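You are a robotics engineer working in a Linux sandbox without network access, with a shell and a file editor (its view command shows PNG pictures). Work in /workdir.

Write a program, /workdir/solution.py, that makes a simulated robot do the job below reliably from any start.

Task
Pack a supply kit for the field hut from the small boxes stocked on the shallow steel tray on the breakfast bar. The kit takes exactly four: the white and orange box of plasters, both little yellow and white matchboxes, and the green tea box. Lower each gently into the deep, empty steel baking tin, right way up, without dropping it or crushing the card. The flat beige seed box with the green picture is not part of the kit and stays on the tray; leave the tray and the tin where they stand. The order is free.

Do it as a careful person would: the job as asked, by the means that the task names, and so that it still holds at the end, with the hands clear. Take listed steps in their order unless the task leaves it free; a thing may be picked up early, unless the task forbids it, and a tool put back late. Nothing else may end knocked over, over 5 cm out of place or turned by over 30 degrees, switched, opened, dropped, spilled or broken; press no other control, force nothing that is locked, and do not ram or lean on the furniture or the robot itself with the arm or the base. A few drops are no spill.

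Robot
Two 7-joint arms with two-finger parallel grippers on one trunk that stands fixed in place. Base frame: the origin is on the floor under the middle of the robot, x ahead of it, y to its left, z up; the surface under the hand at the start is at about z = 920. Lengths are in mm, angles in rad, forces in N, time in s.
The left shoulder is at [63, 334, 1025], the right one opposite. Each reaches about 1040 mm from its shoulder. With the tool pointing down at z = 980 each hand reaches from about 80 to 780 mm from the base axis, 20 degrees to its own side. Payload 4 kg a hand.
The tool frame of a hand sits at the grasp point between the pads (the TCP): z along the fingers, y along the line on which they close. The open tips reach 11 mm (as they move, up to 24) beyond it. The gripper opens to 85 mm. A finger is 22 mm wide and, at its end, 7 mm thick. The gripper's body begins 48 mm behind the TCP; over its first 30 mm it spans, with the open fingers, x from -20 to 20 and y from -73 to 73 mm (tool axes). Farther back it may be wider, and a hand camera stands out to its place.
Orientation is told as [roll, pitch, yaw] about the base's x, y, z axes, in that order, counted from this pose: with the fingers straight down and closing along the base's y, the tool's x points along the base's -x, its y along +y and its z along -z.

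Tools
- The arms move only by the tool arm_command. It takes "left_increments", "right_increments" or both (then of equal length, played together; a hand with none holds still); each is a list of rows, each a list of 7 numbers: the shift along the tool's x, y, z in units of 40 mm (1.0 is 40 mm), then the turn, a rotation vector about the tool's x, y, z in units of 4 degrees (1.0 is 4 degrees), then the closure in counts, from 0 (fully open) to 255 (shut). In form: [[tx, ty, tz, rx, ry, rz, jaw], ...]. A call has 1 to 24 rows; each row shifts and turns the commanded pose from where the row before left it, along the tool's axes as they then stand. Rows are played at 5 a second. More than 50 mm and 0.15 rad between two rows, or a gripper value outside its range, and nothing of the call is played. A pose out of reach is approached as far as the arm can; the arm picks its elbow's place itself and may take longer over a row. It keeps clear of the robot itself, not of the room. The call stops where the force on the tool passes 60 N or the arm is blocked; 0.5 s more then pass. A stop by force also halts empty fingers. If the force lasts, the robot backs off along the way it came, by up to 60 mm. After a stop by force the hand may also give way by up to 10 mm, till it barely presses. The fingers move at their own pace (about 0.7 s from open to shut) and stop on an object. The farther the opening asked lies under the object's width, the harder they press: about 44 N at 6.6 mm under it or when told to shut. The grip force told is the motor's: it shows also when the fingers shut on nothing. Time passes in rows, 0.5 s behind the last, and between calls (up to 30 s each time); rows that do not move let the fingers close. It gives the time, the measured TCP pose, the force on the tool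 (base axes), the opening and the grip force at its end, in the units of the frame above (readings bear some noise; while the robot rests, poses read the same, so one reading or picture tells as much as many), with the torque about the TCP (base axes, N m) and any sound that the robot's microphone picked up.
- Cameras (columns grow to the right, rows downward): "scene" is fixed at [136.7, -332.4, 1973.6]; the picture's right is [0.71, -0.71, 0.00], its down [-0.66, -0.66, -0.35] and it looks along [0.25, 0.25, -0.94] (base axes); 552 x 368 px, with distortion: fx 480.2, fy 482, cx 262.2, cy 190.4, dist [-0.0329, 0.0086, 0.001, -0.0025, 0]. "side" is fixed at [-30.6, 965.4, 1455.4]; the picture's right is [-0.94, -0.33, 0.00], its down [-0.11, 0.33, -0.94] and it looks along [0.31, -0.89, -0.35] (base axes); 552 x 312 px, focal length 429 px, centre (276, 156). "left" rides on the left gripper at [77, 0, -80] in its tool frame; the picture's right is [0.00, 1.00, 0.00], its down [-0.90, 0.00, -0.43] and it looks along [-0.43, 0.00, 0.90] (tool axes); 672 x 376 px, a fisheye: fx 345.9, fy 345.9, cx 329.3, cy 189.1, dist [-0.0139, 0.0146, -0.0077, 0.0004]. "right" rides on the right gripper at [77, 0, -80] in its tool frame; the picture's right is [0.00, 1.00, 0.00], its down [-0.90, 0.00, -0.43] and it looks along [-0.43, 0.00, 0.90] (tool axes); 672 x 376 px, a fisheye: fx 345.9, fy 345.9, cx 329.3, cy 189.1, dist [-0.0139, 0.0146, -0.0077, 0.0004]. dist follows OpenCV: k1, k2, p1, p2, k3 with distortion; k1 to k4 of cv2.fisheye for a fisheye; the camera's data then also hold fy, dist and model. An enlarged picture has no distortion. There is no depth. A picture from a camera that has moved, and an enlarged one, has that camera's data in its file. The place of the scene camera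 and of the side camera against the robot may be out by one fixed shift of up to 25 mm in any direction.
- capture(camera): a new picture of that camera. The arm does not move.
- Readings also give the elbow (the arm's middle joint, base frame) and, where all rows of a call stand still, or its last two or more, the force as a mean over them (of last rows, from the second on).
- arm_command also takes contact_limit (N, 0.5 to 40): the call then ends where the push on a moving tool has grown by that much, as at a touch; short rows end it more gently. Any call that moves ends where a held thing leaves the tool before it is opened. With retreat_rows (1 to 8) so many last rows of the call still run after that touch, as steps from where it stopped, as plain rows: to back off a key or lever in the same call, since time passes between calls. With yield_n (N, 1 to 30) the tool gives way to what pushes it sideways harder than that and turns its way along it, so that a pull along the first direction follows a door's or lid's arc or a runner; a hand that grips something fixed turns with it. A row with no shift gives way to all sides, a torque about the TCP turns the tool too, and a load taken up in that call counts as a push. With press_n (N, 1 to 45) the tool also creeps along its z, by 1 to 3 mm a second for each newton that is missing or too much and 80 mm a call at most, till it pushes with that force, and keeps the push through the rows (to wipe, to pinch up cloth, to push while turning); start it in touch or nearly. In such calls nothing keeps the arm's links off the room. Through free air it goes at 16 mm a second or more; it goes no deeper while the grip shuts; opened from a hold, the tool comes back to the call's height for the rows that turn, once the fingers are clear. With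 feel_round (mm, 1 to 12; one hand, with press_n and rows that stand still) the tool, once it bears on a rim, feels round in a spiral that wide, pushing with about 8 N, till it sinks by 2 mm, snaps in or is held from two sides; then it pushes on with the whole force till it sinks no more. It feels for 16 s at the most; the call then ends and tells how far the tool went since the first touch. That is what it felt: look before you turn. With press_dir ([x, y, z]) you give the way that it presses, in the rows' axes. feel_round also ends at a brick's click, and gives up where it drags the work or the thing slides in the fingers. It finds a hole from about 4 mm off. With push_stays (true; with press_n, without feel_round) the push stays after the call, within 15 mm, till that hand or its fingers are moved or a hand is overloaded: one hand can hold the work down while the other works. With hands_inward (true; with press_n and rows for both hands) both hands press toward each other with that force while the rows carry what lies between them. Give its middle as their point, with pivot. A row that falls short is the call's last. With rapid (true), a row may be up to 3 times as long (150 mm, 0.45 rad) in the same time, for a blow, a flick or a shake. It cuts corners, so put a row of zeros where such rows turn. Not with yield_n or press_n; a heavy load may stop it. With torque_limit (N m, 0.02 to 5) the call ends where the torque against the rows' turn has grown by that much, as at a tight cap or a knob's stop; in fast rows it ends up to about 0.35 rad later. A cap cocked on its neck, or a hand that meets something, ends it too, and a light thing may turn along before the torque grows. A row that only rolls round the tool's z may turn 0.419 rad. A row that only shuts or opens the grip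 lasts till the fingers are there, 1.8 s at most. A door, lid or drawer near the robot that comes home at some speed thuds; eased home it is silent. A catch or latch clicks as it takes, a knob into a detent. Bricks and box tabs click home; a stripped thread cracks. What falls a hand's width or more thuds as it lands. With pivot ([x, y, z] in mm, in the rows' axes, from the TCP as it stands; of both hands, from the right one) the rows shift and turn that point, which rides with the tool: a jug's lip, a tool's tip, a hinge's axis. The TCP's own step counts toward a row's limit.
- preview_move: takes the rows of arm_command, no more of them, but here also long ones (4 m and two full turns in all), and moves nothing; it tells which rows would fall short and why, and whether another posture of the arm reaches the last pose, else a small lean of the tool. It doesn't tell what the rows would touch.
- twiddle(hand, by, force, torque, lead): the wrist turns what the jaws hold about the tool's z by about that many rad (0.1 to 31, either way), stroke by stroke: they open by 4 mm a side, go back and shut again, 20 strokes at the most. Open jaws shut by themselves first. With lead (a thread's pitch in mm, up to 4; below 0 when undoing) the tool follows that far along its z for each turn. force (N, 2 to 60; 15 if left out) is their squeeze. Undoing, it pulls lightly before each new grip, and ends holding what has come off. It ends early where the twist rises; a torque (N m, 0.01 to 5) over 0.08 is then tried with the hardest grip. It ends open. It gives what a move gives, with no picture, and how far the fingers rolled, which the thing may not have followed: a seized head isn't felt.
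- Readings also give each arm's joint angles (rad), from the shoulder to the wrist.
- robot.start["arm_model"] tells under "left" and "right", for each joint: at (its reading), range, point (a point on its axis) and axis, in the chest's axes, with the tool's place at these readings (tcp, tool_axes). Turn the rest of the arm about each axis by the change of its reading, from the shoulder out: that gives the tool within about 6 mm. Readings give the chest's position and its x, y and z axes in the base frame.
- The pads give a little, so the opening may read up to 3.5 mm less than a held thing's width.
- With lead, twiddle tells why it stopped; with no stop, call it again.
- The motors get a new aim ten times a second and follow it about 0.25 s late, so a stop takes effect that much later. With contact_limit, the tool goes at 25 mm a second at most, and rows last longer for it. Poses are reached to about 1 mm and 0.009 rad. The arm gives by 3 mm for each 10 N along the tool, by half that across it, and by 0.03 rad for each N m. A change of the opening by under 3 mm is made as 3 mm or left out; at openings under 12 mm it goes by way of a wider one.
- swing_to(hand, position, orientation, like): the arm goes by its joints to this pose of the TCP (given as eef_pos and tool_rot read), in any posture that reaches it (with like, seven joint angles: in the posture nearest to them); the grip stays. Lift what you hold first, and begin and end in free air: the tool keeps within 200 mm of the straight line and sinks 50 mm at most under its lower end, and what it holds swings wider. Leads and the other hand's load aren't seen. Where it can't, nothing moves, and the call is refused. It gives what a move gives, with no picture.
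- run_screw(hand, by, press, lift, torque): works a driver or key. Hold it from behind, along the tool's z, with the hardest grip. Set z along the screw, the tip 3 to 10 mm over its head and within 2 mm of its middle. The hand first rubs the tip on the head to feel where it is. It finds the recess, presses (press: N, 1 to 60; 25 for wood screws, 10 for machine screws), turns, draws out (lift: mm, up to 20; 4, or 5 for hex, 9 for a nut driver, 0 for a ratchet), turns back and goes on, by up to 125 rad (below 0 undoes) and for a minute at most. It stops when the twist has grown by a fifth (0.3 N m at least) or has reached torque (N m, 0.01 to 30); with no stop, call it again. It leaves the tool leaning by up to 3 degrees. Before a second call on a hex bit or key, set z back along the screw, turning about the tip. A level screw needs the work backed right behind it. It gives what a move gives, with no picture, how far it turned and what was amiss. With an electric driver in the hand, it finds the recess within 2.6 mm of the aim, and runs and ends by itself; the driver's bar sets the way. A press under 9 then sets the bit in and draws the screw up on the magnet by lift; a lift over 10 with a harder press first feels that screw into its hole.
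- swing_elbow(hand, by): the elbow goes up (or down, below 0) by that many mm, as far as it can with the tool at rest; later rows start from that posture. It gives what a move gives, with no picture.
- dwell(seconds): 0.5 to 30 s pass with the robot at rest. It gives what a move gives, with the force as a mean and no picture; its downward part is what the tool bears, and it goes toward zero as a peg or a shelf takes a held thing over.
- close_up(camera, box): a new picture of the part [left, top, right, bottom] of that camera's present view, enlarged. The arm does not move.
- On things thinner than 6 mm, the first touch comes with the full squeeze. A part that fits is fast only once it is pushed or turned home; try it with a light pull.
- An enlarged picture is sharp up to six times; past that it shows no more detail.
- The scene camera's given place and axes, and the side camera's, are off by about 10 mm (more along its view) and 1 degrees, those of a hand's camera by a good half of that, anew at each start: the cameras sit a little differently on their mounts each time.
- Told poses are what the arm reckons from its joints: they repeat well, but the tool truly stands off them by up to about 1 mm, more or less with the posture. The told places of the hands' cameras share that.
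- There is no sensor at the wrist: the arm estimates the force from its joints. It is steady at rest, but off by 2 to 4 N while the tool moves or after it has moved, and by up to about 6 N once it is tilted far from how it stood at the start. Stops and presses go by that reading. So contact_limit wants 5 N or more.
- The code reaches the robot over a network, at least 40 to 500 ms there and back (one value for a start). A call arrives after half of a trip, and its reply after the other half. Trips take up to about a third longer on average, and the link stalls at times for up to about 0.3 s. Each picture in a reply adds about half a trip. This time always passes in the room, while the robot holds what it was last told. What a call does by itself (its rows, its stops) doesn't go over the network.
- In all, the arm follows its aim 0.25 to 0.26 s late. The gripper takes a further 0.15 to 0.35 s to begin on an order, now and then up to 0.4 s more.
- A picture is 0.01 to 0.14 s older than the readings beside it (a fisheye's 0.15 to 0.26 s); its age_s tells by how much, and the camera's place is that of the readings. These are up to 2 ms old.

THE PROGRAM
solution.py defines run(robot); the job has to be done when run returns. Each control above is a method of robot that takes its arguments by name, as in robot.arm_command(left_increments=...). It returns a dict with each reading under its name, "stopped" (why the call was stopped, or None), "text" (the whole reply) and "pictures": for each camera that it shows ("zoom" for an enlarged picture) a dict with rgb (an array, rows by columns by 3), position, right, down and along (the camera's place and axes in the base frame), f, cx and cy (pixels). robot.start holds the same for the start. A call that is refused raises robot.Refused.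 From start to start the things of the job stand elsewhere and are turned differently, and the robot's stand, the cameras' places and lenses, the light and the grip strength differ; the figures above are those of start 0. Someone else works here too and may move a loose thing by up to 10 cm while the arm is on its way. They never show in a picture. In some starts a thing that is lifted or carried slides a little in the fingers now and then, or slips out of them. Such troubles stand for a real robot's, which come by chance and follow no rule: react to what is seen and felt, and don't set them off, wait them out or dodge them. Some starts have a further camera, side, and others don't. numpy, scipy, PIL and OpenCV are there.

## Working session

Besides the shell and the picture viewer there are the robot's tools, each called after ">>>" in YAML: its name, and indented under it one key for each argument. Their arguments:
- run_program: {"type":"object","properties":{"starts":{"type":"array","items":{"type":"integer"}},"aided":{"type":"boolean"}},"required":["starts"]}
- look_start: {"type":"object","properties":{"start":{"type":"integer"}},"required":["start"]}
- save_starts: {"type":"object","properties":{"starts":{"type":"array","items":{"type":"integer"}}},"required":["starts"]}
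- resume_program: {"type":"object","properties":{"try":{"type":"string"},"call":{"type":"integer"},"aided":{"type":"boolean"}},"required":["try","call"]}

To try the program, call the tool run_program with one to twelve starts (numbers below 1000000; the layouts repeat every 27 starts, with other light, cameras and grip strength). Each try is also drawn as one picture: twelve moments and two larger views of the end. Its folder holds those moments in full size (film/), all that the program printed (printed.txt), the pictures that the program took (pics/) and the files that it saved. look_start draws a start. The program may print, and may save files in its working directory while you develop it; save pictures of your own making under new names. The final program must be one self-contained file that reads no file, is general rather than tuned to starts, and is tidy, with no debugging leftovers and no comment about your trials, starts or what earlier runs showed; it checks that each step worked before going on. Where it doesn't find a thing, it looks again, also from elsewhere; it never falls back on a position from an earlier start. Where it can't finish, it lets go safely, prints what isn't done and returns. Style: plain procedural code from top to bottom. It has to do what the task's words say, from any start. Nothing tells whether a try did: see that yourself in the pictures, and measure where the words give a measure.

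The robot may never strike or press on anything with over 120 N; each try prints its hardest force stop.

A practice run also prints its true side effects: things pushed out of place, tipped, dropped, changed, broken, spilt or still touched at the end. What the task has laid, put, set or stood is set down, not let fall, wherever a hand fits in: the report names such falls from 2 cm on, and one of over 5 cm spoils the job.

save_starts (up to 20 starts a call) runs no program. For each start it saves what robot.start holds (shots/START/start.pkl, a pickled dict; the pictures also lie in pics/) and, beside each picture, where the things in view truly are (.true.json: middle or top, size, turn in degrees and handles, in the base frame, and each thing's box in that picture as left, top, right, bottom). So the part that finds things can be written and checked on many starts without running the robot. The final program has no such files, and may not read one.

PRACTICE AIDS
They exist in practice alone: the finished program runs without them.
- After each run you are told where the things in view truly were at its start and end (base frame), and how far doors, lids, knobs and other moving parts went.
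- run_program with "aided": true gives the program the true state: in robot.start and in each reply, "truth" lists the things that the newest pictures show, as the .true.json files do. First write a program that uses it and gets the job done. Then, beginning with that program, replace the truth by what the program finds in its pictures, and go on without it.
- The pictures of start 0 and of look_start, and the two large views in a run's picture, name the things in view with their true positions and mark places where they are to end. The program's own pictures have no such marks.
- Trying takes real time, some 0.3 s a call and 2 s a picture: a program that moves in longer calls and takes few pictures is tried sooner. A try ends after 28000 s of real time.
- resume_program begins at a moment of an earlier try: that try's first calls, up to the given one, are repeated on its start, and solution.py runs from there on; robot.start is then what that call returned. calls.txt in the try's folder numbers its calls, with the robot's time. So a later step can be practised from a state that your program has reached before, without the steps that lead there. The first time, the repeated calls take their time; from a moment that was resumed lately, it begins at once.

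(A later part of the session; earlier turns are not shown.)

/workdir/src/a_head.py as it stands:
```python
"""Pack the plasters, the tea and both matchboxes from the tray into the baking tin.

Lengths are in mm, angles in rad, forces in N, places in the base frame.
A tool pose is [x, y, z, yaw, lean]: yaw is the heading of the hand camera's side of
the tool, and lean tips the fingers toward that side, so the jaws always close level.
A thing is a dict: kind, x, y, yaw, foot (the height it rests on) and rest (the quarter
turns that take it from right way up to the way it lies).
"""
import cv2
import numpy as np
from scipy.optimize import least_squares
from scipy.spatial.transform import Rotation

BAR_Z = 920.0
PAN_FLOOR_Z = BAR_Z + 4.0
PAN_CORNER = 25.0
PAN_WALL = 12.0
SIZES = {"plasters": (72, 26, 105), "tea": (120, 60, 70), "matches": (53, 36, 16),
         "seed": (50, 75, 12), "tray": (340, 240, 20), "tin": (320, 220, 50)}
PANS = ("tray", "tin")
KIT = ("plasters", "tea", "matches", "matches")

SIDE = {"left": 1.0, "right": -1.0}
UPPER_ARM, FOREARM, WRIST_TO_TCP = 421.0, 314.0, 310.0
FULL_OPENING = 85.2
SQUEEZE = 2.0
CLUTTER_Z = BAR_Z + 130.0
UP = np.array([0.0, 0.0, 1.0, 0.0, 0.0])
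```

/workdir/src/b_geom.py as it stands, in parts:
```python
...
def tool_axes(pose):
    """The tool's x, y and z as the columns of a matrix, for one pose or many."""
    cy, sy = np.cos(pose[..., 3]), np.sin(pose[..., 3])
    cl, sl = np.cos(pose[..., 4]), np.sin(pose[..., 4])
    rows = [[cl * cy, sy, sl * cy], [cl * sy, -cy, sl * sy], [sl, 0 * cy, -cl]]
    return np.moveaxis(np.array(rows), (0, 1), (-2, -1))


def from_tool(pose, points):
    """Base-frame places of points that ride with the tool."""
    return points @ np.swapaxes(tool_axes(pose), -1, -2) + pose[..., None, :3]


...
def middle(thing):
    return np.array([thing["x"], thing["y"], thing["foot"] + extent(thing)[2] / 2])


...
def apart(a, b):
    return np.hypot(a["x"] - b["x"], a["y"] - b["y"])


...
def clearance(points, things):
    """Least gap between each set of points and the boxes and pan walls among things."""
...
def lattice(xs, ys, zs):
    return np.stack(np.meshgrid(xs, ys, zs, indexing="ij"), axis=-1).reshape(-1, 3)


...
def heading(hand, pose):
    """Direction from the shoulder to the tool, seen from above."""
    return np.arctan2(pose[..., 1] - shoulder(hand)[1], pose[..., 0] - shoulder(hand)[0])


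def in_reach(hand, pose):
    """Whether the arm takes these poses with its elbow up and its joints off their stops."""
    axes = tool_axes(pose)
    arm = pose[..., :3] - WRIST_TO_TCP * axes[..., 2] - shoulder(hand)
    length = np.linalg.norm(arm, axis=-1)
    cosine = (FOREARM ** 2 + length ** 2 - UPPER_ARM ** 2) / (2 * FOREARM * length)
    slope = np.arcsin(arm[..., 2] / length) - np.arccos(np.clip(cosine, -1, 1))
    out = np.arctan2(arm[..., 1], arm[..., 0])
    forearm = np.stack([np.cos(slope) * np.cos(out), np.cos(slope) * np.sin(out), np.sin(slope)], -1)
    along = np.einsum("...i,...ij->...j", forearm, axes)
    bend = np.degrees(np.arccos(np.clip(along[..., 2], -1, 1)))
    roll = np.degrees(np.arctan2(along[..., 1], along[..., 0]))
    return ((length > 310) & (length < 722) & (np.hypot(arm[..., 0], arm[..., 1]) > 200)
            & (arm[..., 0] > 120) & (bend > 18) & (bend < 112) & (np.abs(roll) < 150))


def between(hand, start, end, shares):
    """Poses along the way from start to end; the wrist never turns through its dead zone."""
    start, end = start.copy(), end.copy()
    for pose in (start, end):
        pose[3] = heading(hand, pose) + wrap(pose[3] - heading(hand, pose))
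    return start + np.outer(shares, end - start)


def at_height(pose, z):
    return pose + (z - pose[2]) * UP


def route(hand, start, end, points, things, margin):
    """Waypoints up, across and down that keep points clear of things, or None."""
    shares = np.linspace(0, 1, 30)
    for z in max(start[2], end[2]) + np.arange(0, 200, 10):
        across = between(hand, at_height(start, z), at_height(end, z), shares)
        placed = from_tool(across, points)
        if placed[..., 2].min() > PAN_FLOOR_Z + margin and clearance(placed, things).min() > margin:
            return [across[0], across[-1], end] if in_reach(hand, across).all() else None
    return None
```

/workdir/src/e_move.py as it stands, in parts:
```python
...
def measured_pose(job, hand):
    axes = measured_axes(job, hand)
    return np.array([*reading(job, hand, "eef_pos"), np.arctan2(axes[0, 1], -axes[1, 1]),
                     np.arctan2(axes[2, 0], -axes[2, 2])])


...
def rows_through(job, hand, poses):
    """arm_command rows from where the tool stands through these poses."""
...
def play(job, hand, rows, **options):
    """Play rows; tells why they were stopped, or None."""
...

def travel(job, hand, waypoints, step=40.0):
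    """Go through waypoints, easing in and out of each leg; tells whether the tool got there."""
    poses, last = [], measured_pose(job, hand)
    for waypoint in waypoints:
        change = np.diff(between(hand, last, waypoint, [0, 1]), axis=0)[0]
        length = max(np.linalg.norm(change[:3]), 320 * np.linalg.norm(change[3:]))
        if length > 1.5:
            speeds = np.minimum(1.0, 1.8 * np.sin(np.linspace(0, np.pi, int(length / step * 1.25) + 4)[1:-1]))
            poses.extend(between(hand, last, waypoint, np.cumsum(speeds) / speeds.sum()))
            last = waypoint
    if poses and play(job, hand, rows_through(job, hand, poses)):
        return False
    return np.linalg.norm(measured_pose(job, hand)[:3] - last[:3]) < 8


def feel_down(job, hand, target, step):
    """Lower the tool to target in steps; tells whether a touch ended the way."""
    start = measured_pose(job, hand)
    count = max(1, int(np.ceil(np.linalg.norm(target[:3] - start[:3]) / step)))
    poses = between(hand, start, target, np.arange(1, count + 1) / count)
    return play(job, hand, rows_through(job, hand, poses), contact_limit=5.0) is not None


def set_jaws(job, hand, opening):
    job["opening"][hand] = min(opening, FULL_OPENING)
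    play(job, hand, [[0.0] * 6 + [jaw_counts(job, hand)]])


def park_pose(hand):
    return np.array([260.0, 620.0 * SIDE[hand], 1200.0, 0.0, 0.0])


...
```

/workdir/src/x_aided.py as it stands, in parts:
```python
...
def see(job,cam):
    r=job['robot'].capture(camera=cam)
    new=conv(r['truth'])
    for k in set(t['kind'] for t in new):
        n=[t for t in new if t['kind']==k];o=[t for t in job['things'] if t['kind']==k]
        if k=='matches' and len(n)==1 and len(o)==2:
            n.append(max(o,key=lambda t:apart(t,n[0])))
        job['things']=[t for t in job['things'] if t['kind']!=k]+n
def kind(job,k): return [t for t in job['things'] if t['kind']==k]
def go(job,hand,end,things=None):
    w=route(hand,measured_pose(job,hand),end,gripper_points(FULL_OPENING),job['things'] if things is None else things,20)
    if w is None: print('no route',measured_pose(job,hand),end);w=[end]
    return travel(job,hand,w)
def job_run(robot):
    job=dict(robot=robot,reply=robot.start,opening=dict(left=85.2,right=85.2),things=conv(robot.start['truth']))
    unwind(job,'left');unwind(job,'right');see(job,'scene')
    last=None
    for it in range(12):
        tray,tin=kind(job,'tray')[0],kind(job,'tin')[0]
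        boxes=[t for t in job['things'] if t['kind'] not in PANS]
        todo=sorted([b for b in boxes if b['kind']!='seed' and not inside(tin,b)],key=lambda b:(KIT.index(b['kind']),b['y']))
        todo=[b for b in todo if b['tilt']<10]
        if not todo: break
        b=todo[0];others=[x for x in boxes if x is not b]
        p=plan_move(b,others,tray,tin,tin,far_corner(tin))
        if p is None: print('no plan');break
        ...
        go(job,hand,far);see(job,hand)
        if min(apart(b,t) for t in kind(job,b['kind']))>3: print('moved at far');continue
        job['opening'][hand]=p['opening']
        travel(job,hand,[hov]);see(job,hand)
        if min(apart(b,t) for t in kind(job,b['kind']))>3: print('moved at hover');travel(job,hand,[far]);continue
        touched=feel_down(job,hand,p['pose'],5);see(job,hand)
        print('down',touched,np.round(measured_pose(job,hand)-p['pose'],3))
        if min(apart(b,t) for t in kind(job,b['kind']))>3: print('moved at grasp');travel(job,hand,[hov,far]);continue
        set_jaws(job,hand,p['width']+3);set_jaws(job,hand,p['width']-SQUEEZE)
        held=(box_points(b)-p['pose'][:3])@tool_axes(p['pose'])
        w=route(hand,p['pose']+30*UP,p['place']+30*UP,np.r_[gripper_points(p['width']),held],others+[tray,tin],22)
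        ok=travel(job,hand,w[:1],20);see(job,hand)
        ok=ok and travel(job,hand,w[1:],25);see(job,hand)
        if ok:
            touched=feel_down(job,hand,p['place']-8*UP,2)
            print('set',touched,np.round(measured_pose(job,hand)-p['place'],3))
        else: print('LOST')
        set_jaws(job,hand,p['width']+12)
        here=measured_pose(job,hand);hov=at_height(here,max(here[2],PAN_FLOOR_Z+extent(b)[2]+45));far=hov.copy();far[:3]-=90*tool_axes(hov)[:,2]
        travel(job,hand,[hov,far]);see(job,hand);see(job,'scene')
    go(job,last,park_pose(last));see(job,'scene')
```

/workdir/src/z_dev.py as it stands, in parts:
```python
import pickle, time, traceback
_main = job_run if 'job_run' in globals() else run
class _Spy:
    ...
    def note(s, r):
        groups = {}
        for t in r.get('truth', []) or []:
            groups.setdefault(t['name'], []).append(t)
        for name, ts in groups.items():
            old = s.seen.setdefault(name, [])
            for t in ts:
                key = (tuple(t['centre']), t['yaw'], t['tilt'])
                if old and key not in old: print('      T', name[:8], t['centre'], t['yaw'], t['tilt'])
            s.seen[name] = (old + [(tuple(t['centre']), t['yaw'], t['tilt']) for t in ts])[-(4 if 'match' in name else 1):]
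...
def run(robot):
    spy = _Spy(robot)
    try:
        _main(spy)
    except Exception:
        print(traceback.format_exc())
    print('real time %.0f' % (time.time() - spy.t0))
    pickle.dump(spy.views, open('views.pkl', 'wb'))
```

>>> run_program:
  starts: [0,1,11]
  aided: true

```text
start 0: the program ran to its end; ended at 11 s after 2 calls; force stops 0; side effects: none; picture: runs/004_start0/film.png
truly, at the start (base frame, mm): box of plasters middle [436.0, 180.0, 976.0], turned -90.0 degrees; baking tin middle [416.0, -379.0, 945.0], turned -108.0 degrees; matches box middle [336.0, 180.0, 932.0], turned -90.0 degrees; matches box middle [336.0, 80.0, 932.0], turned -90.0 degrees; mountain tea box middle [436.0, 0.0, 959.0], turned -90.0 degrees; coffee tray middle [386.0, 80.0, 930.0], turned -90.0 degrees; okra seed box middle [336.0, -20.0, 930.0], turned -90.0 degrees
truly, at the end (base frame, mm): box of plasters middle [436.0, 180.0, 976.0], turned -90.0 degrees; baking tin middle [416.0, -379.0, 945.0], turned -108.0 degrees; matches box middle [336.0, 180.0, 932.0], turned -90.0 degrees; matches box middle [336.0, 80.0, 932.0], turned -90.0 degrees; mountain tea box middle [436.0, 0.0, 959.0], turned -90.0 degrees; ballpoint pen middle [349.0, -732.0, 924.0], turned -130.0 degrees; biscuit tin lid middle [655.0, -685.0, 1021.0], turned to -0.0 degrees (shut 0.0, open 110.0)
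truly, parts that move: biscuit tin lid turns from 0 (shut) to 110 (open) degrees: -0 at the start, -0 to -0 on the way, -0 at the end
   #1 5.1 l n=0 [259.7, 619.8, 1200.1] F[1.0, -1.5, -0.2] w85.2 g0.0  
   #2 10.6 r n=0 [259.9, -619.9, 1200.3] F[1.2, 1.4, -0.8] w85.2 g0.1  
Traceback (most recent call last):
  File "solution.py", line 474, in run
    _main(spy)
    ~~~~~^^^^^
  File "solution.py", line 401, in job_run
    unwind(job,'left');unwind(job,'right');see(job,'scene')
                       ~~~~~~^^^^^^^^^^^^^
  File "solution.py", line 379, in unwind
    job["reply"] = job["robot"].swing_to(hand=hand, position=park_pose(hand)[:3].tolist(),
                   ~~~~~~~~~~~~~~~~~~~~~^^^^^^^^^^^^^^^^^^^^^^^^^^^^^^^^^^^^^^^^^^^^^^^^^^
  File "solution.py", line 468, in call
    s.note(r)
    ~~~~~~^^^
  File "solution.py", line 453, in note
    key = (tuple(t['centre']), t['yaw'], t['tilt'])
                               ~^^^^^^^
KeyError: 'yaw'

real time 16

start 1: the program ran to its end; ended at 40 s after 15 calls; force stops 0; side effects: plaster box is still touched; picture: runs/004_start1/film.png
truly, at the start (base frame, mm): box of plasters middle [577.0, 280.0, 976.0], turned -90.0 degrees; baking tin middle [455.0, -288.0, 945.0], turned 1.0 degrees; matches box middle [477.0, 280.0, 932.0], turned -90.0 degrees; matches box middle [477.0, 180.0, 932.0], turned -90.0 degrees; mountain tea box middle [577.0, 100.0, 959.0], turned -90.0 degrees; coffee tray middle [527.0, 180.0, 930.0], turned -90.0 degrees; okra seed box middle [477.0, 80.0, 930.0], turned -90.0 degrees
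truly, at the end (base frame, mm): box of plasters middle [544.0, -212.0, 1075.0], turned -89.0 degrees; baking tin middle [455.0, -288.0, 945.0], turned 1.0 degrees; matches box middle [477.0, 280.0, 932.0], turned -90.0 degrees; matches box middle [477.0, 180.0, 932.0], turned -90.0 degrees; mountain tea box middle [577.0, 100.0, 959.0], turned -90.0 degrees; okra seed box middle [477.0, 80.0, 930.0], turned -90.0 degrees; front van wheels middle [762.0, -498.0, 941.0], turned to -0.0 degrees (shut 0.0, open 360.0); van-shaped biscuit tin middle [724.0, -557.0, 977.0], turned -123.0 degrees; biscuit tin lid middle [705.0, -585.0, 1021.0], turned to -0.0 degrees (shut 0.0, open 110.0); coffee tray middle [527.0, 180.0, 930.0], turned -90.0 degrees
truly, parts that move: front van wheels turns from 0 (shut) to 360 (open) degrees: -0 at the start, -0 to -0 on the way, -0 at the end; biscuit tin lid turns from 0 (shut) to 110 (open) degrees: -0 at the start, -0 to -0 on the way, -0 at the end
   #1 6.0 l n=0 [259.8, 620.1, 1199.9] F[-0.6, -1.8, 0.0] w85.2 g0.0  
   #2 11.2 r n=0 [260.1, -620.5, 1199.9] F[-2.1, 2.1, 0.9] w85.2 g0.1  
   #3 capture {'camera': 'scene'}
PLAN plasters right [5.77000e+02 2.74990e+02 1.01701e+03 1.57000e+00 7.90000e-01] [ 5.35600e+02 -3.21610e+02  1.01701e+03  1.59000e+00  7.90000e-01] 26.0 50.0 1.8
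no route [ 2.60100000e+02 -6.20500000e+02  1.19990000e+03  1.60065363e-03
  2.00001600e-03] [5.77000000e+02 2.11348912e+02 1.13763961e+03 1.57079633e+00
 7.85398163e-01]
   #4 22.6 r n=24 [542.8, 116.5, 1141.1] F[-1.4, 0.6, -3.6] w85.2 g0.1  
   #5 24.1 r n=5 [578.4, 210.9, 1133.7] F[-1.5, -0.4, -3.0] w85.2 g0.1  
   #6 capture {'camera': 'right'}
   #7 25.7 r n=4 [576.2, 274.7, 1074.7] F[-1.0, 1.2, -1.4] w50.0 g0.2  
   #8 capture {'camera': 'right'}
   #9 29.6 r n=12 [577.1, 275.4, 1016.9] F[-1.6, -0.2, -1.7] w50.0 g0.0  
   #10 capture {'camera': 'right'}
down False [ 0.1    0.411 -0.111  0.003  0.003]
   #11 30.9 r n=1 [577.2, 275.3, 1016.8] F[-1.7, -0.2, -1.6] w29.1 g0.0  
   #12 32.3 r n=1 [577.2, 275.3, 1016.8] F[-1.7, -0.2, -1.7] w25.6 g5.6  
      T box of p [577.0, 280.0, 977.0] -90.0 0
   #13 34.5 r n=8 [577.4, 275.4, 1116.2] F[-1.4, -0.5, -2.8] w25.6 g5.4  
      T box of p [577.0, 280.0, 1076.0] -90.0 1
   #14 capture {'camera': 'right'}
   #15 39.9 r n=24 [544.1, -216.6, 1115.8] F[-1.3, -0.5, -2.5] w25.6 g5.8  
      T box of p [544.0, -212.0, 1075.0] -89.0 1
Traceback (most recent call last):
  File "solution.py", line 474, in run
    _main(spy)
    ~~~~~^^^^^
  File "solution.py", line 429, in job_run
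    ok=ok and travel(job,hand,w[1:],25);see(job,hand)
              ~~~~~~^^^^^^^^^^^^^^^^^^^
  File "solution.py", line 355, in travel
    if poses and play(job, hand, rows_through(job, hand, poses)):
                 ~~~~^^^^^^^^^^^^^^^^^^^^^^^^^^^^^^^^^^^^^^^^^^^
  File "solution.py", line 339, in play
    job["reply"] = job["robot"].arm_command(**{f"{hand}_increments": rows[first:first + 24]}, **options)
                   ~~~~~~~~~~~~~~~~~~~~~~~~^^^^^^^^^^^^^^^^^^^^^^^^^^^^^^^^^^^^^^^^^^^^^^^^^^^^^^^^^^^^^
  File "solution.py", line 468, in call
    s.note(r)
    ~~~~~~^^^
  File "solution.py", line 453, in note
    key = (tuple(t['centre']), t['yaw'], t['tilt'])
                               ~^^^^^^^
KeyError: 'yaw'

real time 73

start 11: the program ran to its end; ended at 42 s after 15 calls; force stops 0; side effects: plaster box is still touched; picture: runs/004_start11/film.png
truly, at the start (base frame, mm): box of plasters middle [759.0, 180.0, 976.0], turned -90.0 degrees; baking tin middle [634.0, -303.0, 945.0], turned -53.0 degrees; matches box middle [659.0, 180.0, 932.0], turned -90.0 degrees; matches box middle [659.0, 80.0, 932.0], turned -90.0 degrees; mountain tea box middle [759.0, 0.0, 959.0], turned -90.0 degrees; okra seed box middle [659.0, -20.0, 930.0], turned -90.0 degrees; coffee tray middle [709.0, 80.0, 930.0], turned -90.0 degrees
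truly, at the end (base frame, mm): box of plasters middle [730.0, -312.0, 1079.0], turned -137.0 degrees; baking tin middle [634.0, -303.0, 945.0], turned -53.0 degrees; matches box middle [659.0, 180.0, 932.0], turned -90.0 degrees; matches box middle [659.0, 80.0, 932.0], turned -90.0 degrees; mountain tea box middle [759.0, 0.0, 959.0], turned -90.0 degrees; front van wheels middle [812.0, -598.0, 941.0], turned to -0.0 degrees (shut 0.0, open 360.0); okra seed box middle [659.0, -20.0, 930.0], turned -90.0 degrees; van-shaped biscuit tin middle [774.0, -657.0, 977.0], turned -123.0 degrees; biscuit tin lid middle [755.0, -685.0, 1021.0], turned to -0.0 degrees (shut 0.0, open 110.0); rear van wheels middle [739.0, -711.0, 941.0], turned to -0.0 degrees (shut 0.0, open 360.0); coffee tray middle [709.0, 80.0, 930.0], turned -90.0 degrees
truly, parts that move: front van wheels turns from 0 (shut) to 360 (open) degrees: -0 at the start, -0 to -0 on the way, -0 at the end; biscuit tin lid turns from 0 (shut) to 110 (open) degrees: -0 at the start, -0 to -0 on the way, -0 at the end; rear van wheels turns from 0 (shut) to 360 (open) degrees: -0 at the start, -0 to -0 on the way, -0 at the end
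   #1 5.3 l n=0 [259.6, 620.1, 1199.5] F[-0.1, -1.0, -0.7] w85.2 g0.1  
   #2 10.6 r n=0 [260.2, -620.3, 1200.1] F[-0.1, -0.1, 1.6] w85.2 g0.0  
   #3 capture {'camera': 'scene'}
PLAN plasters right [ 760.35  180.   1011.37    0.      1.13] [ 7.24970e+02 -3.73870e+02  1.01137e+03 -9.30000e-01  1.13000e+00] 72.0 85.2 4.1
   #4 22.0 r n=24 [618.1, 63.8, 1198.5] F[-0.9, -0.5, -0.6] w85.2 g0.1  
   #5 25.4 r n=10 [677.8, 180.5, 1108.4] F[-1.0, 0.2, 0.7] w85.2 g0.0  
   #6 capture {'camera': 'right'}
   #7 26.9 r n=4 [761.0, 179.8, 1074.0] F[-0.8, -0.3, 0.8] w85.2 g0.0  
   #8 capture {'camera': 'right'}
   #9 30.3 r n=13 [760.0, 180.1, 1011.4] F[-0.6, 0.5, 1.9] w85.2 g0.1  
   #10 capture {'camera': 'right'}
down False [-0.349  0.1    0.029 -0.     0.004]
   #11 31.7 r n=1 [759.9, 180.2, 1011.4] F[-0.5, 0.5, 1.9] w75.1 g0.2  
   #12 33.8 r n=1 [759.7, 180.2, 1011.7] F[-0.4, 0.5, 1.9] w71.2 g1.1  
   #13 36.0 r n=8 [760.4, 180.3, 1110.8] F[-2.1, 0.0, 1.5] w71.2 g2.7  
      T box of p [760.0, 180.0, 1076.0] -90.0 1
   #14 capture {'camera': 'right'}
   #15 41.6 r n=24 [730.2, -312.3, 1114.6] F[0.0, 0.4, -2.3] w71.2 g2.4  
      T box of p [730.0, -312.0, 1079.0] -137.0 0
Traceback (most recent call last):
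  File "solution.py", line 474, in run
    _main(spy)
    ~~~~~^^^^^
  File "solution.py", line 429, in job_run
    ok=ok and travel(job,hand,w[1:],25);see(job,hand)
              ~~~~~~^^^^^^^^^^^^^^^^^^^
  File "solution.py", line 355, in travel
    if poses and play(job, hand, rows_through(job, hand, poses)):
                 ~~~~^^^^^^^^^^^^^^^^^^^^^^^^^^^^^^^^^^^^^^^^^^^
  File "solution.py", line 339, in play
    job["reply"] = job["robot"].arm_command(**{f"{hand}_increments": rows[first:first + 24]}, **options)
                   ~~~~~~~~~~~~~~~~~~~~~~~~^^^^^^^^^^^^^^^^^^^^^^^^^^^^^^^^^^^^^^^^^^^^^^^^^^^^^^^^^^^^^
  File "solution.py", line 468, in call
    s.note(r)
    ~~~~~~^^^
  File "solution.py", line 453, in note
    key = (tuple(t['centre']), t['yaw'], t['tilt'])
                               ~^^^^^^^
KeyError: 'yaw'

real time 74
```

```bash
cd /workdir; python3 - <<'E'
s=open('src/z_dev.py').read()
s=s.replace("            groups.setdefault(","            if 'yaw' in t and 'van' not in t['name']: groups.setdefault(")
s=s.replace("_main = job_run","""import builtins
np.set_printoptions(suppress=True, precision=2, linewidth=160)
_log = []
def print(*a): _log.append(' '.join(str(x) for x in a))
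_main = job_run""")
s=s.replace("        print(traceback.format_exc())","        print(traceback.format_exc()); builtins.print(traceback.format_exc()[-600:])")
s=s.replace("    pickle.dump(","    open('log.txt', 'w').write('\\n'.join(_log) + '\\n')\n    pickle.dump(")
open('src/z_dev.py','w').write(s)
s=open('src/x_aided.py').read()
s=s.replace("set_jaws(job,hand,p['width']-SQUEEZE)","set_jaws(job,hand,p['width']-SQ.pop(0));set_jaws(job,hand,job['opening'][hand])")
s="SQ=[3.5,4.5,5.5,12,3,3,3,3,3,3,3]\n"+s
open('src/x_aided.py','w').write(s)
E
cat src/a_head.py src/b_geom.py src/d_plan.py src/e_move.py src/x_aided.py src/z_dev.py > solution.py
```

```text
(no output)
```

>>> run_program:
  starts: [0,1]
  aided: true

```text
start 0: the program ran to its end; ended at 146 s after 82 calls; force stops 0; side effects: none; picture: runs/005_start0/film.png
truly, at the start (base frame, mm): box of plasters middle [436.0, 180.0, 976.0], turned -90.0 degrees; baking tin middle [416.0, -379.0, 945.0], turned -108.0 degrees; matches box middle [336.0, 180.0, 932.0], turned -90.0 degrees; matches box middle [336.0, 80.0, 932.0], turned -90.0 degrees; mountain tea box middle [436.0, 0.0, 959.0], turned -90.0 degrees; coffee tray middle [386.0, 80.0, 930.0], turned -90.0 degrees; okra seed box middle [336.0, -20.0, 930.0], turned -90.0 degrees
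truly, at the end (base frame, mm): box of plasters middle [445.0, -481.0, 976.0], turned -108.0 degrees; baking tin middle [416.0, -379.0, 945.0], turned -108.0 degrees; matches box middle [327.0, -424.0, 932.0], turned -108.0 degrees; matches box middle [466.0, -290.0, 932.0], turned -108.0 degrees; mountain tea box middle [404.0, -385.0, 959.0], turned -108.0 degrees; ballpoint pen middle [349.0, -732.0, 924.0], turned -130.0 degrees; biscuit tin lid middle [655.0, -685.0, 1021.0], turned to -0.0 degrees (shut 0.0, open 110.0)
truly, parts that move: biscuit tin lid turns from 0 (shut) to 110 (open) degrees: -0 at the start, -0 to -0 on the way, -0 at the end; front van wheels turns from 0 (shut) to 360 (open) degrees: -0 at the start, -0 to -0 on the way, -0 at the end; rear van wheels turns from 0 (shut) to 360 (open) degrees: -0 at the start, -0 to -0 on the way, -0 at the end

start 1: the program ran to its end; ended at 180 s after 89 calls; force stops 0; side effects: none; picture: runs/005_start1/film.png
truly, at the start (base frame, mm): box of plasters middle [577.0, 280.0, 976.0], turned -90.0 degrees; baking tin middle [455.0, -288.0, 945.0], turned 1.0 degrees; matches box middle [477.0, 280.0, 932.0], turned -90.0 degrees; matches box middle [477.0, 180.0, 932.0], turned -90.0 degrees; mountain tea box middle [577.0, 100.0, 959.0], turned -90.0 degrees; coffee tray middle [527.0, 180.0, 930.0], turned -90.0 degrees; okra seed box middle [477.0, 80.0, 930.0], turned -90.0 degrees
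truly, at the end (base frame, mm): box of plasters middle [535.0, -317.0, 976.0], turned -89.0 degrees; baking tin middle [455.0, -288.0, 945.0], turned 1.0 degrees; matches box middle [524.0, -237.0, 932.0], turned 91.0 degrees; matches box middle [363.0, -300.0, 932.0], turned -89.0 degrees; mountain tea box middle [425.0, -278.0, 959.0], turned -89.0 degrees; ballpoint pen middle [399.0, -632.0, 924.0], turned -130.0 degrees
truly, parts that move: front van wheels turns from 0 (shut) to 360 (open) degrees: -0 at the start, -0 to -0 on the way, -0 at the end; biscuit tin lid turns from 0 (shut) to 110 (open) degrees: -0 at the start, -0 to -0 on the way, -0 at the end; rear van wheels turns from 0 (shut) to 360 (open) degrees: -0 at the start, -0 to -0 on the way, -0 at the end
```

```bash
cd /workdir; ls runs/005_start0; grep -v capture runs/005_start0/log.txt | cut -c1-170
```

```text
calls.txt
film
film.png
log.txt
pics
printed.txt
solution.py
views.pkl
   #1 5.1 l n=0 [259.7, 619.8, 1200.1] F[1.0, -1.5, -0.2] w85.2 g0.0  
   #2 10.6 r n=0 [259.9, -619.9, 1200.3] F[1.2, 1.4, -0.8] w85.2 g0.1  
PLAN plasters right [ 436.    178.17 1018.85    1.57    0.26] [ 444.69 -484.88 1018.85    1.26    0.26] 26.0 50.0 0.8
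no route [ 259.9  -619.9  1200.3     0.01    0.  ] [ 436.    154.87 1160.93    1.57    0.26]
   #4 17.6 r n=24 [434.8, 132.0, 1158.5] F[1.3, -0.2, 0.3] w85.2 g0.1  
   #5 18.6 r n=2 [440.7, 153.6, 1157.5] F[1.3, -0.4, 0.0] w85.2 g0.1  
   #7 20.3 r n=4 [436.0, 177.9, 1074.3] F[1.4, 0.3, -0.1] w50.4 g0.1  
   #9 23.5 r n=12 [435.9, 177.9, 1018.9] F[0.9, 0.1, -0.2] w50.4 g0.1  
down False [-0.1  -0.27  0.05  0.   -0.  ]
   #11 24.9 r n=1 [435.9, 177.8, 1018.8] F[0.9, 0.1, -0.2] w29.2 g0.1  
   #12 26.1 r n=1 [435.9, 177.8, 1018.8] F[0.8, 0.2, -0.2] w25.6 g16.5  
      T box of p [436.0, 180.0, 977.0] -90.0 0
   #13 27.0 r n=1 [435.9, 177.8, 1018.8] F[0.8, 0.2, -0.2] w25.6 g16.4  
   #14 29.2 r n=8 [435.4, 177.9, 1119.0] F[0.5, 0.5, -1.8] w25.6 g16.2  
      T box of p [436.0, 180.0, 1077.0] -90.0 0
   #16 34.8 r n=24 [442.8, -299.9, 1117.4] F[1.8, 0.8, -0.5] w25.6 g15.9  
      T box of p [443.0, -297.0, 1075.0] -103.0 0
   #17 38.6 r n=16 [445.8, -484.7, 1046.7] F[0.7, -0.4, 0.4] w25.6 g15.6  
      T box of p [446.0, -482.0, 1004.0] -108.0 0
   #19 42.9 r n=18 [444.5, -483.7, 1018.9] F[-0.1, -0.4, 0.4] w25.6 g16.6 stopped in row 17 (right hand): the force on the tool changed by as much as was asked; the comma
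      T box of p [445.0, -481.0, 977.0] -108.0 0
set True [-0.18  1.18  0.05  0.    0.  ]
   #20 43.9 r n=1 [444.5, -483.7, 1018.9] F[0.2, -0.4, 0.0] w37.6 g0.0  
      T box of p [445.0, -481.0, 976.0] -108.0 0
   #21 46.0 r n=7 [437.0, -506.6, 1160.8] F[1.8, 0.0, -0.8] w37.6 g0.0  
PLAN tea right [436.     0.   978.89   1.57   0.  ] [ 403.4  -385.42  978.89    1.26    0.  ] 60.0 84.0 1.4
   #24 51.5 r n=19 [435.6, -0.1, 1129.9] F[0.5, 0.2, 0.9] w85.2 g0.1  
   #26 53.2 r n=4 [435.9, -0.1, 1038.2] F[0.3, 0.8, -0.2] w85.2 g0.0  
   #28 56.4 r n=12 [435.9, 0.3, 980.2] F[0.0, -0.3, 0.4] w85.2 g0.1  
down False [-0.1   0.3   1.31 -0.    0.  ]
   #30 58.0 r n=1 [435.8, 0.2, 980.3] F[0.0, -0.2, 0.4] w63.1 g0.1  
   #31 59.2 r n=1 [435.8, 0.3, 980.7] F[-0.4, -0.6, 1.0] w58.8 g16.1  
   #32 60.0 r n=1 [435.8, 0.3, 980.7] F[-0.2, -0.4, 0.7] w58.8 g15.9  
   #33 61.8 r n=6 [435.6, -0.5, 1049.2] F[-0.2, 0.5, -1.0] w58.8 g16.0  
      T mountain [436.0, -1.0, 1028.0] -90.0 0
      T mountain [436.0, 0.0, 1028.0] -90.0 0
   #35 67.5 r n=24 [405.6, -384.8, 1019.2] F[0.3, 0.4, -1.1] w58.8 g15.7  
      T mountain [405.0, -385.0, 997.0] -107.0 0
   #36 68.3 r n=1 [405.2, -385.2, 1009.4] F[1.3, 0.1, -0.6] w58.8 g15.7  
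      T mountain [405.0, -385.0, 987.0] -107.0 0
      T mountain [405.0, -385.0, 988.0] -107.0 1
   #38 72.6 r n=20 [404.1, -384.8, 980.8] F[1.4, 0.5, 0.0] w58.8 g16.3 stopped in row 17 (right hand): the force on the tool changed by as much as was asked; the commande
      T mountain [404.0, -385.0, 959.0] -108.0 0
set True [ 0.7   0.62  1.91 -0.    0.  ]
   #39 73.9 r n=1 [404.2, -384.8, 980.8] F[1.5, 0.3, -0.2] w72.0 g0.1  
   #40 75.9 r n=7 [403.9, -385.6, 1129.2] F[0.9, -0.5, 0.2] w72.0 g0.0  
PLAN matches right [336.    80.   949.88   1.57   0.  ] [ 465.92 -290.07  949.88    1.26    0.  ] 36.0 60.0 1.5
   #43 82.9 r n=19 [335.8, 80.4, 1075.4] F[0.9, 0.9, -0.2] w84.8 g0.1  
   #45 84.5 r n=4 [335.9, 80.2, 985.3] F[1.4, 1.1, -0.8] w60.0 g0.1  
   #47 86.9 r n=8 [335.5, 80.4, 949.5] F[1.6, 0.5, 0.8] w60.0 g0.1  
down False [-0.5   0.4  -0.38 -0.    0.  ]
   #49 88.5 r n=1 [336.2, 80.0, 950.6] F[1.6, -0.6, -0.9] w38.9 g0.0  
   #50 90.0 r n=1 [336.2, 80.0, 950.7] F[1.7, -0.7, -0.9] w35.2 g24.5  
      T matches  [337.0, 80.0, 932.0] -90.0 0
   #51 90.8 r n=1 [336.2, 80.0, 950.7] F[1.7, -0.6, -0.7] w35.2 g24.5  
   #52 92.6 r n=6 [335.5, 80.0, 1019.7] F[0.1, 0.4, -0.7] w35.2 g24.4  
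      T matches  [336.0, 80.0, 1001.0] -90.0 0
   #54 98.2 r n=24 [465.6, -289.9, 989.3] F[1.5, 0.5, -0.5] w35.2 g23.8  
      T matches  [466.0, -290.0, 971.0] -108.0 0
   #55 99.1 r n=1 [465.9, -290.1, 978.8] F[0.3, -0.3, -0.1] w35.2 g23.9  
      T matches  [466.0, -290.0, 960.0] -108.0 0
   #57 103.4 r n=19 [465.7, -289.9, 950.6] F[1.1, -0.4, 0.4] w35.2 g25.1 stopped in row 18 (right hand): the force on the tool changed by as much as was asked; the comman
      T matches  [466.0, -290.0, 932.0] -108.0 0
set True [-0.22  0.17  0.72 -0.01  0.  ]
   #58 104.8 r n=1 [465.7, -289.9, 950.6] F[1.2, -0.3, -0.1] w48.0 g0.0  
   #59 106.9 r n=7 [465.4, -289.6, 1075.7] F[1.2, 0.2, -0.7] w48.0 g0.0  
PLAN matches right [336.   180.   947.35   0.     0.  ] [ 327.79 -423.94  947.35   -0.31    0.  ] 53.0 77.0 2.4
   #62 115.3 r n=17 [335.2, 179.5, 1074.1] F[1.3, 0.3, -0.4] w85.2 g0.0  
   #64 116.9 r n=4 [336.1, 179.2, 984.7] F[0.8, 1.1, -0.9] w77.2 g0.1  
   #66 119.4 r n=8 [336.6, 180.1, 947.2] F[0.9, 1.0, 0.1] w77.2 g0.0  
down False [ 0.6   0.1  -0.15  0.    0.  ]
   #68 121.1 r n=1 [336.4, 180.2, 947.4] F[0.9, 1.0, 0.1] w55.9 g0.1  
   #69 122.6 r n=1 [336.4, 180.1, 947.9] F[1.0, 1.1, 1.4] w50.4 g35.4  
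   #70 123.4 r n=1 [336.4, 180.1, 947.9] F[0.9, 0.6, 2.5] w50.4 g35.7  
   #71 125.4 r n=7 [335.2, 180.1, 1036.6] F[1.3, 0.2, -0.8] w50.4 g35.8  
      T matches  [335.0, 180.0, 1021.0] -90.0 0
   #73 131.1 r n=24 [329.1, -301.2, 1036.6] F[0.2, 0.7, -0.3] w50.4 g35.2  
      T matches  [328.0, -302.0, 1020.0] -104.0 1
   #74 134.3 r n=13 [327.6, -423.8, 976.6] F[1.2, 1.7, -0.6] w50.4 g34.9  
      T matches  [326.0, -424.0, 960.0] -108.0 0
   #76 138.4 r n=19 [328.0, -424.0, 948.2] F[0.4, 0.3, -0.1] w50.4 g35.0 stopped in row 17 (right hand): the force on the tool changed by as much as was asked; the comman
      T matches  [327.0, -424.0, 932.0] -108.0 0
set True [ 0.2  -0.06  0.85 -0.    0.  ]
   #77 139.6 r n=1 [328.1, -424.0, 948.2] F[0.5, 0.2, -0.3] w65.2 g0.0  
   #78 141.6 r n=7 [327.4, -423.8, 1075.4] F[0.1, 0.3, 0.1] w65.2 g0.1  
   #81 145.4 r n=13 [260.9, -619.8, 1199.8] F[1.2, -0.4, 0.5] w65.2 g0.1  
real time 293
```

```bash
cd /workdir; python3 - <<'E'
s=open('src/b_geom.py').read()
a=s.index('def route(');b=len(s)
s=s[:a]+'''def route(hand, start, end, points, things, margin):
    """Waypoints up, across and down that keep points clear of things, or None."""
    shares = np.linspace(0, 1, 30)
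    for z in min(start[2], end[2]) + np.arange(0, 250, 10):
        across = between(hand, at_height(start, max(z, start[2])), at_height(end, max(z, end[2])), shares)
        placed = from_tool(across, points)
        if placed[..., 2].min() > PAN_FLOOR_Z + margin and clearance(placed, things).min() > margin:
            return [across[0], across[-1], end] if in_reach(hand, across, 10).all() else None
    return None


def look_pose(hand, spot, distance, twist=0.0):
    """A pose from which the hand camera sees spot from that far, as nearly from above as reach allows."""
    options = lattice(np.radians(np.arange(-120, 121, 20)), np.radians(np.arange(0, 76, 5)), [0])
    poses = np.c_[np.zeros((len(options), 3)), heading(hand, spot) + options[:, 0], options[:, 1]]
    poses[:, :3] = spot - tool_axes(poses) @ (CAMERA_AT + distance * CAMERA_SIGHT)
    cost = np.abs(options[:, 1] - 0.3) + 0.2 * np.abs(options[:, 0] - twist) + 100 * ~in_reach(hand, poses)
    return poses[np.argmin(cost)] if cost.min() < 100 else None


'''
s=s.replace('def in_reach(hand, pose):','def in_reach(hand, pose, leeway=0):')
s=s.replace('''    return ((length > 310) & (length < 722) & (np.hypot(arm[..., 0], arm[..., 1]) > 200)
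            & (arm[..., 0] > 120) & (bend > 18) & (bend < 112) & (np.abs(roll) < 150))''',
'''    return ((length > 310 - 2 * leeway) & (length < 722 + leeway / 2) & (arm[..., 0] > 130 - 3 * leeway)
            & (np.hypot(arm[..., 0], arm[..., 1]) > 200 - 4 * leeway)
            & (bend > 20 - leeway) & (bend < 111 + leeway / 2) & (np.abs(roll) < 148 + leeway))''')
open('src/b_geom.py','w').write(s)
s=open('src/a_head.py').read()
s=s.replace('SQUEEZE = 2.0\n','SQUEEZE = 4.0\nCAMERA_AT = np.array([77.0, 0.0, -80.0])\nCAMERA_SIGHT = np.array([-0.3, 0.0, 0.954])\n')
open('src/a_head.py','w').write(s)
s=open('src/e_move.py').read()
a=s.index('def travel(');b=s.index('def feel_down')
s=s[:a]+'''def travel(job, hand, waypoints, step=45.0):
    """Go through waypoints, easing in and out of each leg; tells whether the tool got there."""
    for waypoint in waypoints:
        start = measured_pose(job, hand)
        change = np.diff(between(hand, start, waypoint, [0, 1]), axis=0)[0]
        length = max(np.linalg.norm(change[:3]), 320 * np.linalg.norm(change[3:]))
        if length < 2:
            continue
        speeds = np.minimum(1.0, 1.8 * np.sin(np.linspace(0, np.pi, int(1.25 * length / step) + 5)[1:-1]))
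        poses = between(hand, start, waypoint, np.r_[np.cumsum(speeds) / speeds.sum(), 1])
        if play(job, hand, rows_through(job, hand, poses)):
            return False
        if np.linalg.norm(measured_pose(job, hand)[:3] - waypoint[:3]) > 12:
            return False
    return True


'''+s[b:]
open('src/e_move.py','w').write(s)
s=open('src/x_aided.py').read()
s=s.replace("SQ=[3.5,4.5,5.5,12,3,3,3,3,3,3,3]\n","").replace("SQ.pop(0));set_jaws(job,hand,job['opening'][hand])","SQUEEZE)")
s=s.replace("    last=None\n","""    for k in ('tin','tray'):
        go(job,'right',look_pose('right',middle(kind(job,k)[0]),340));see(job,'right')
    last='right'
""")
s=s.replace("ok=travel(job,hand,w[:1],20);see(job,hand)\n        ok=ok and travel(job,hand,w[1:],25);see(job,hand)","ok=travel(job,hand,w[:1],25)\n        ok=ok and travel(job,hand,w[1:2],35);see(job,hand);see(job,'scene')\n        if ok and apart(tin,kind(job,'tin')[0])>3: print('TIN MOVED');break\n        ok=ok and travel(job,hand,w[2:],20)")
s=s.replace("travel(job,hand,[hov,far]);see(job,hand);see(job,'scene')","travel(job,hand,[hov,far]);see(job,hand)\n        if not ok: see(job,'scene')")
s=s.replace("    go(job,last,park_pose(last));see(job,'scene')","    if last=='left': go(job,last,park_pose(last))\n    job['opening']['right']=FULL_OPENING\n    go(job,'right',look_pose('right',middle(kind(job,'tin')[0]),340));see(job,'right')\n    go(job,'right',park_pose('right'));see(job,'scene')")
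open('src/x_aided.py','w').write(s)
E
cat src/a_head.py src/b_geom.py src/d_plan.py src/e_move.py src/x_aided.py src/z_dev.py > solution.py; python3 tplan.py | grep -c NONE
```

```text
3
```

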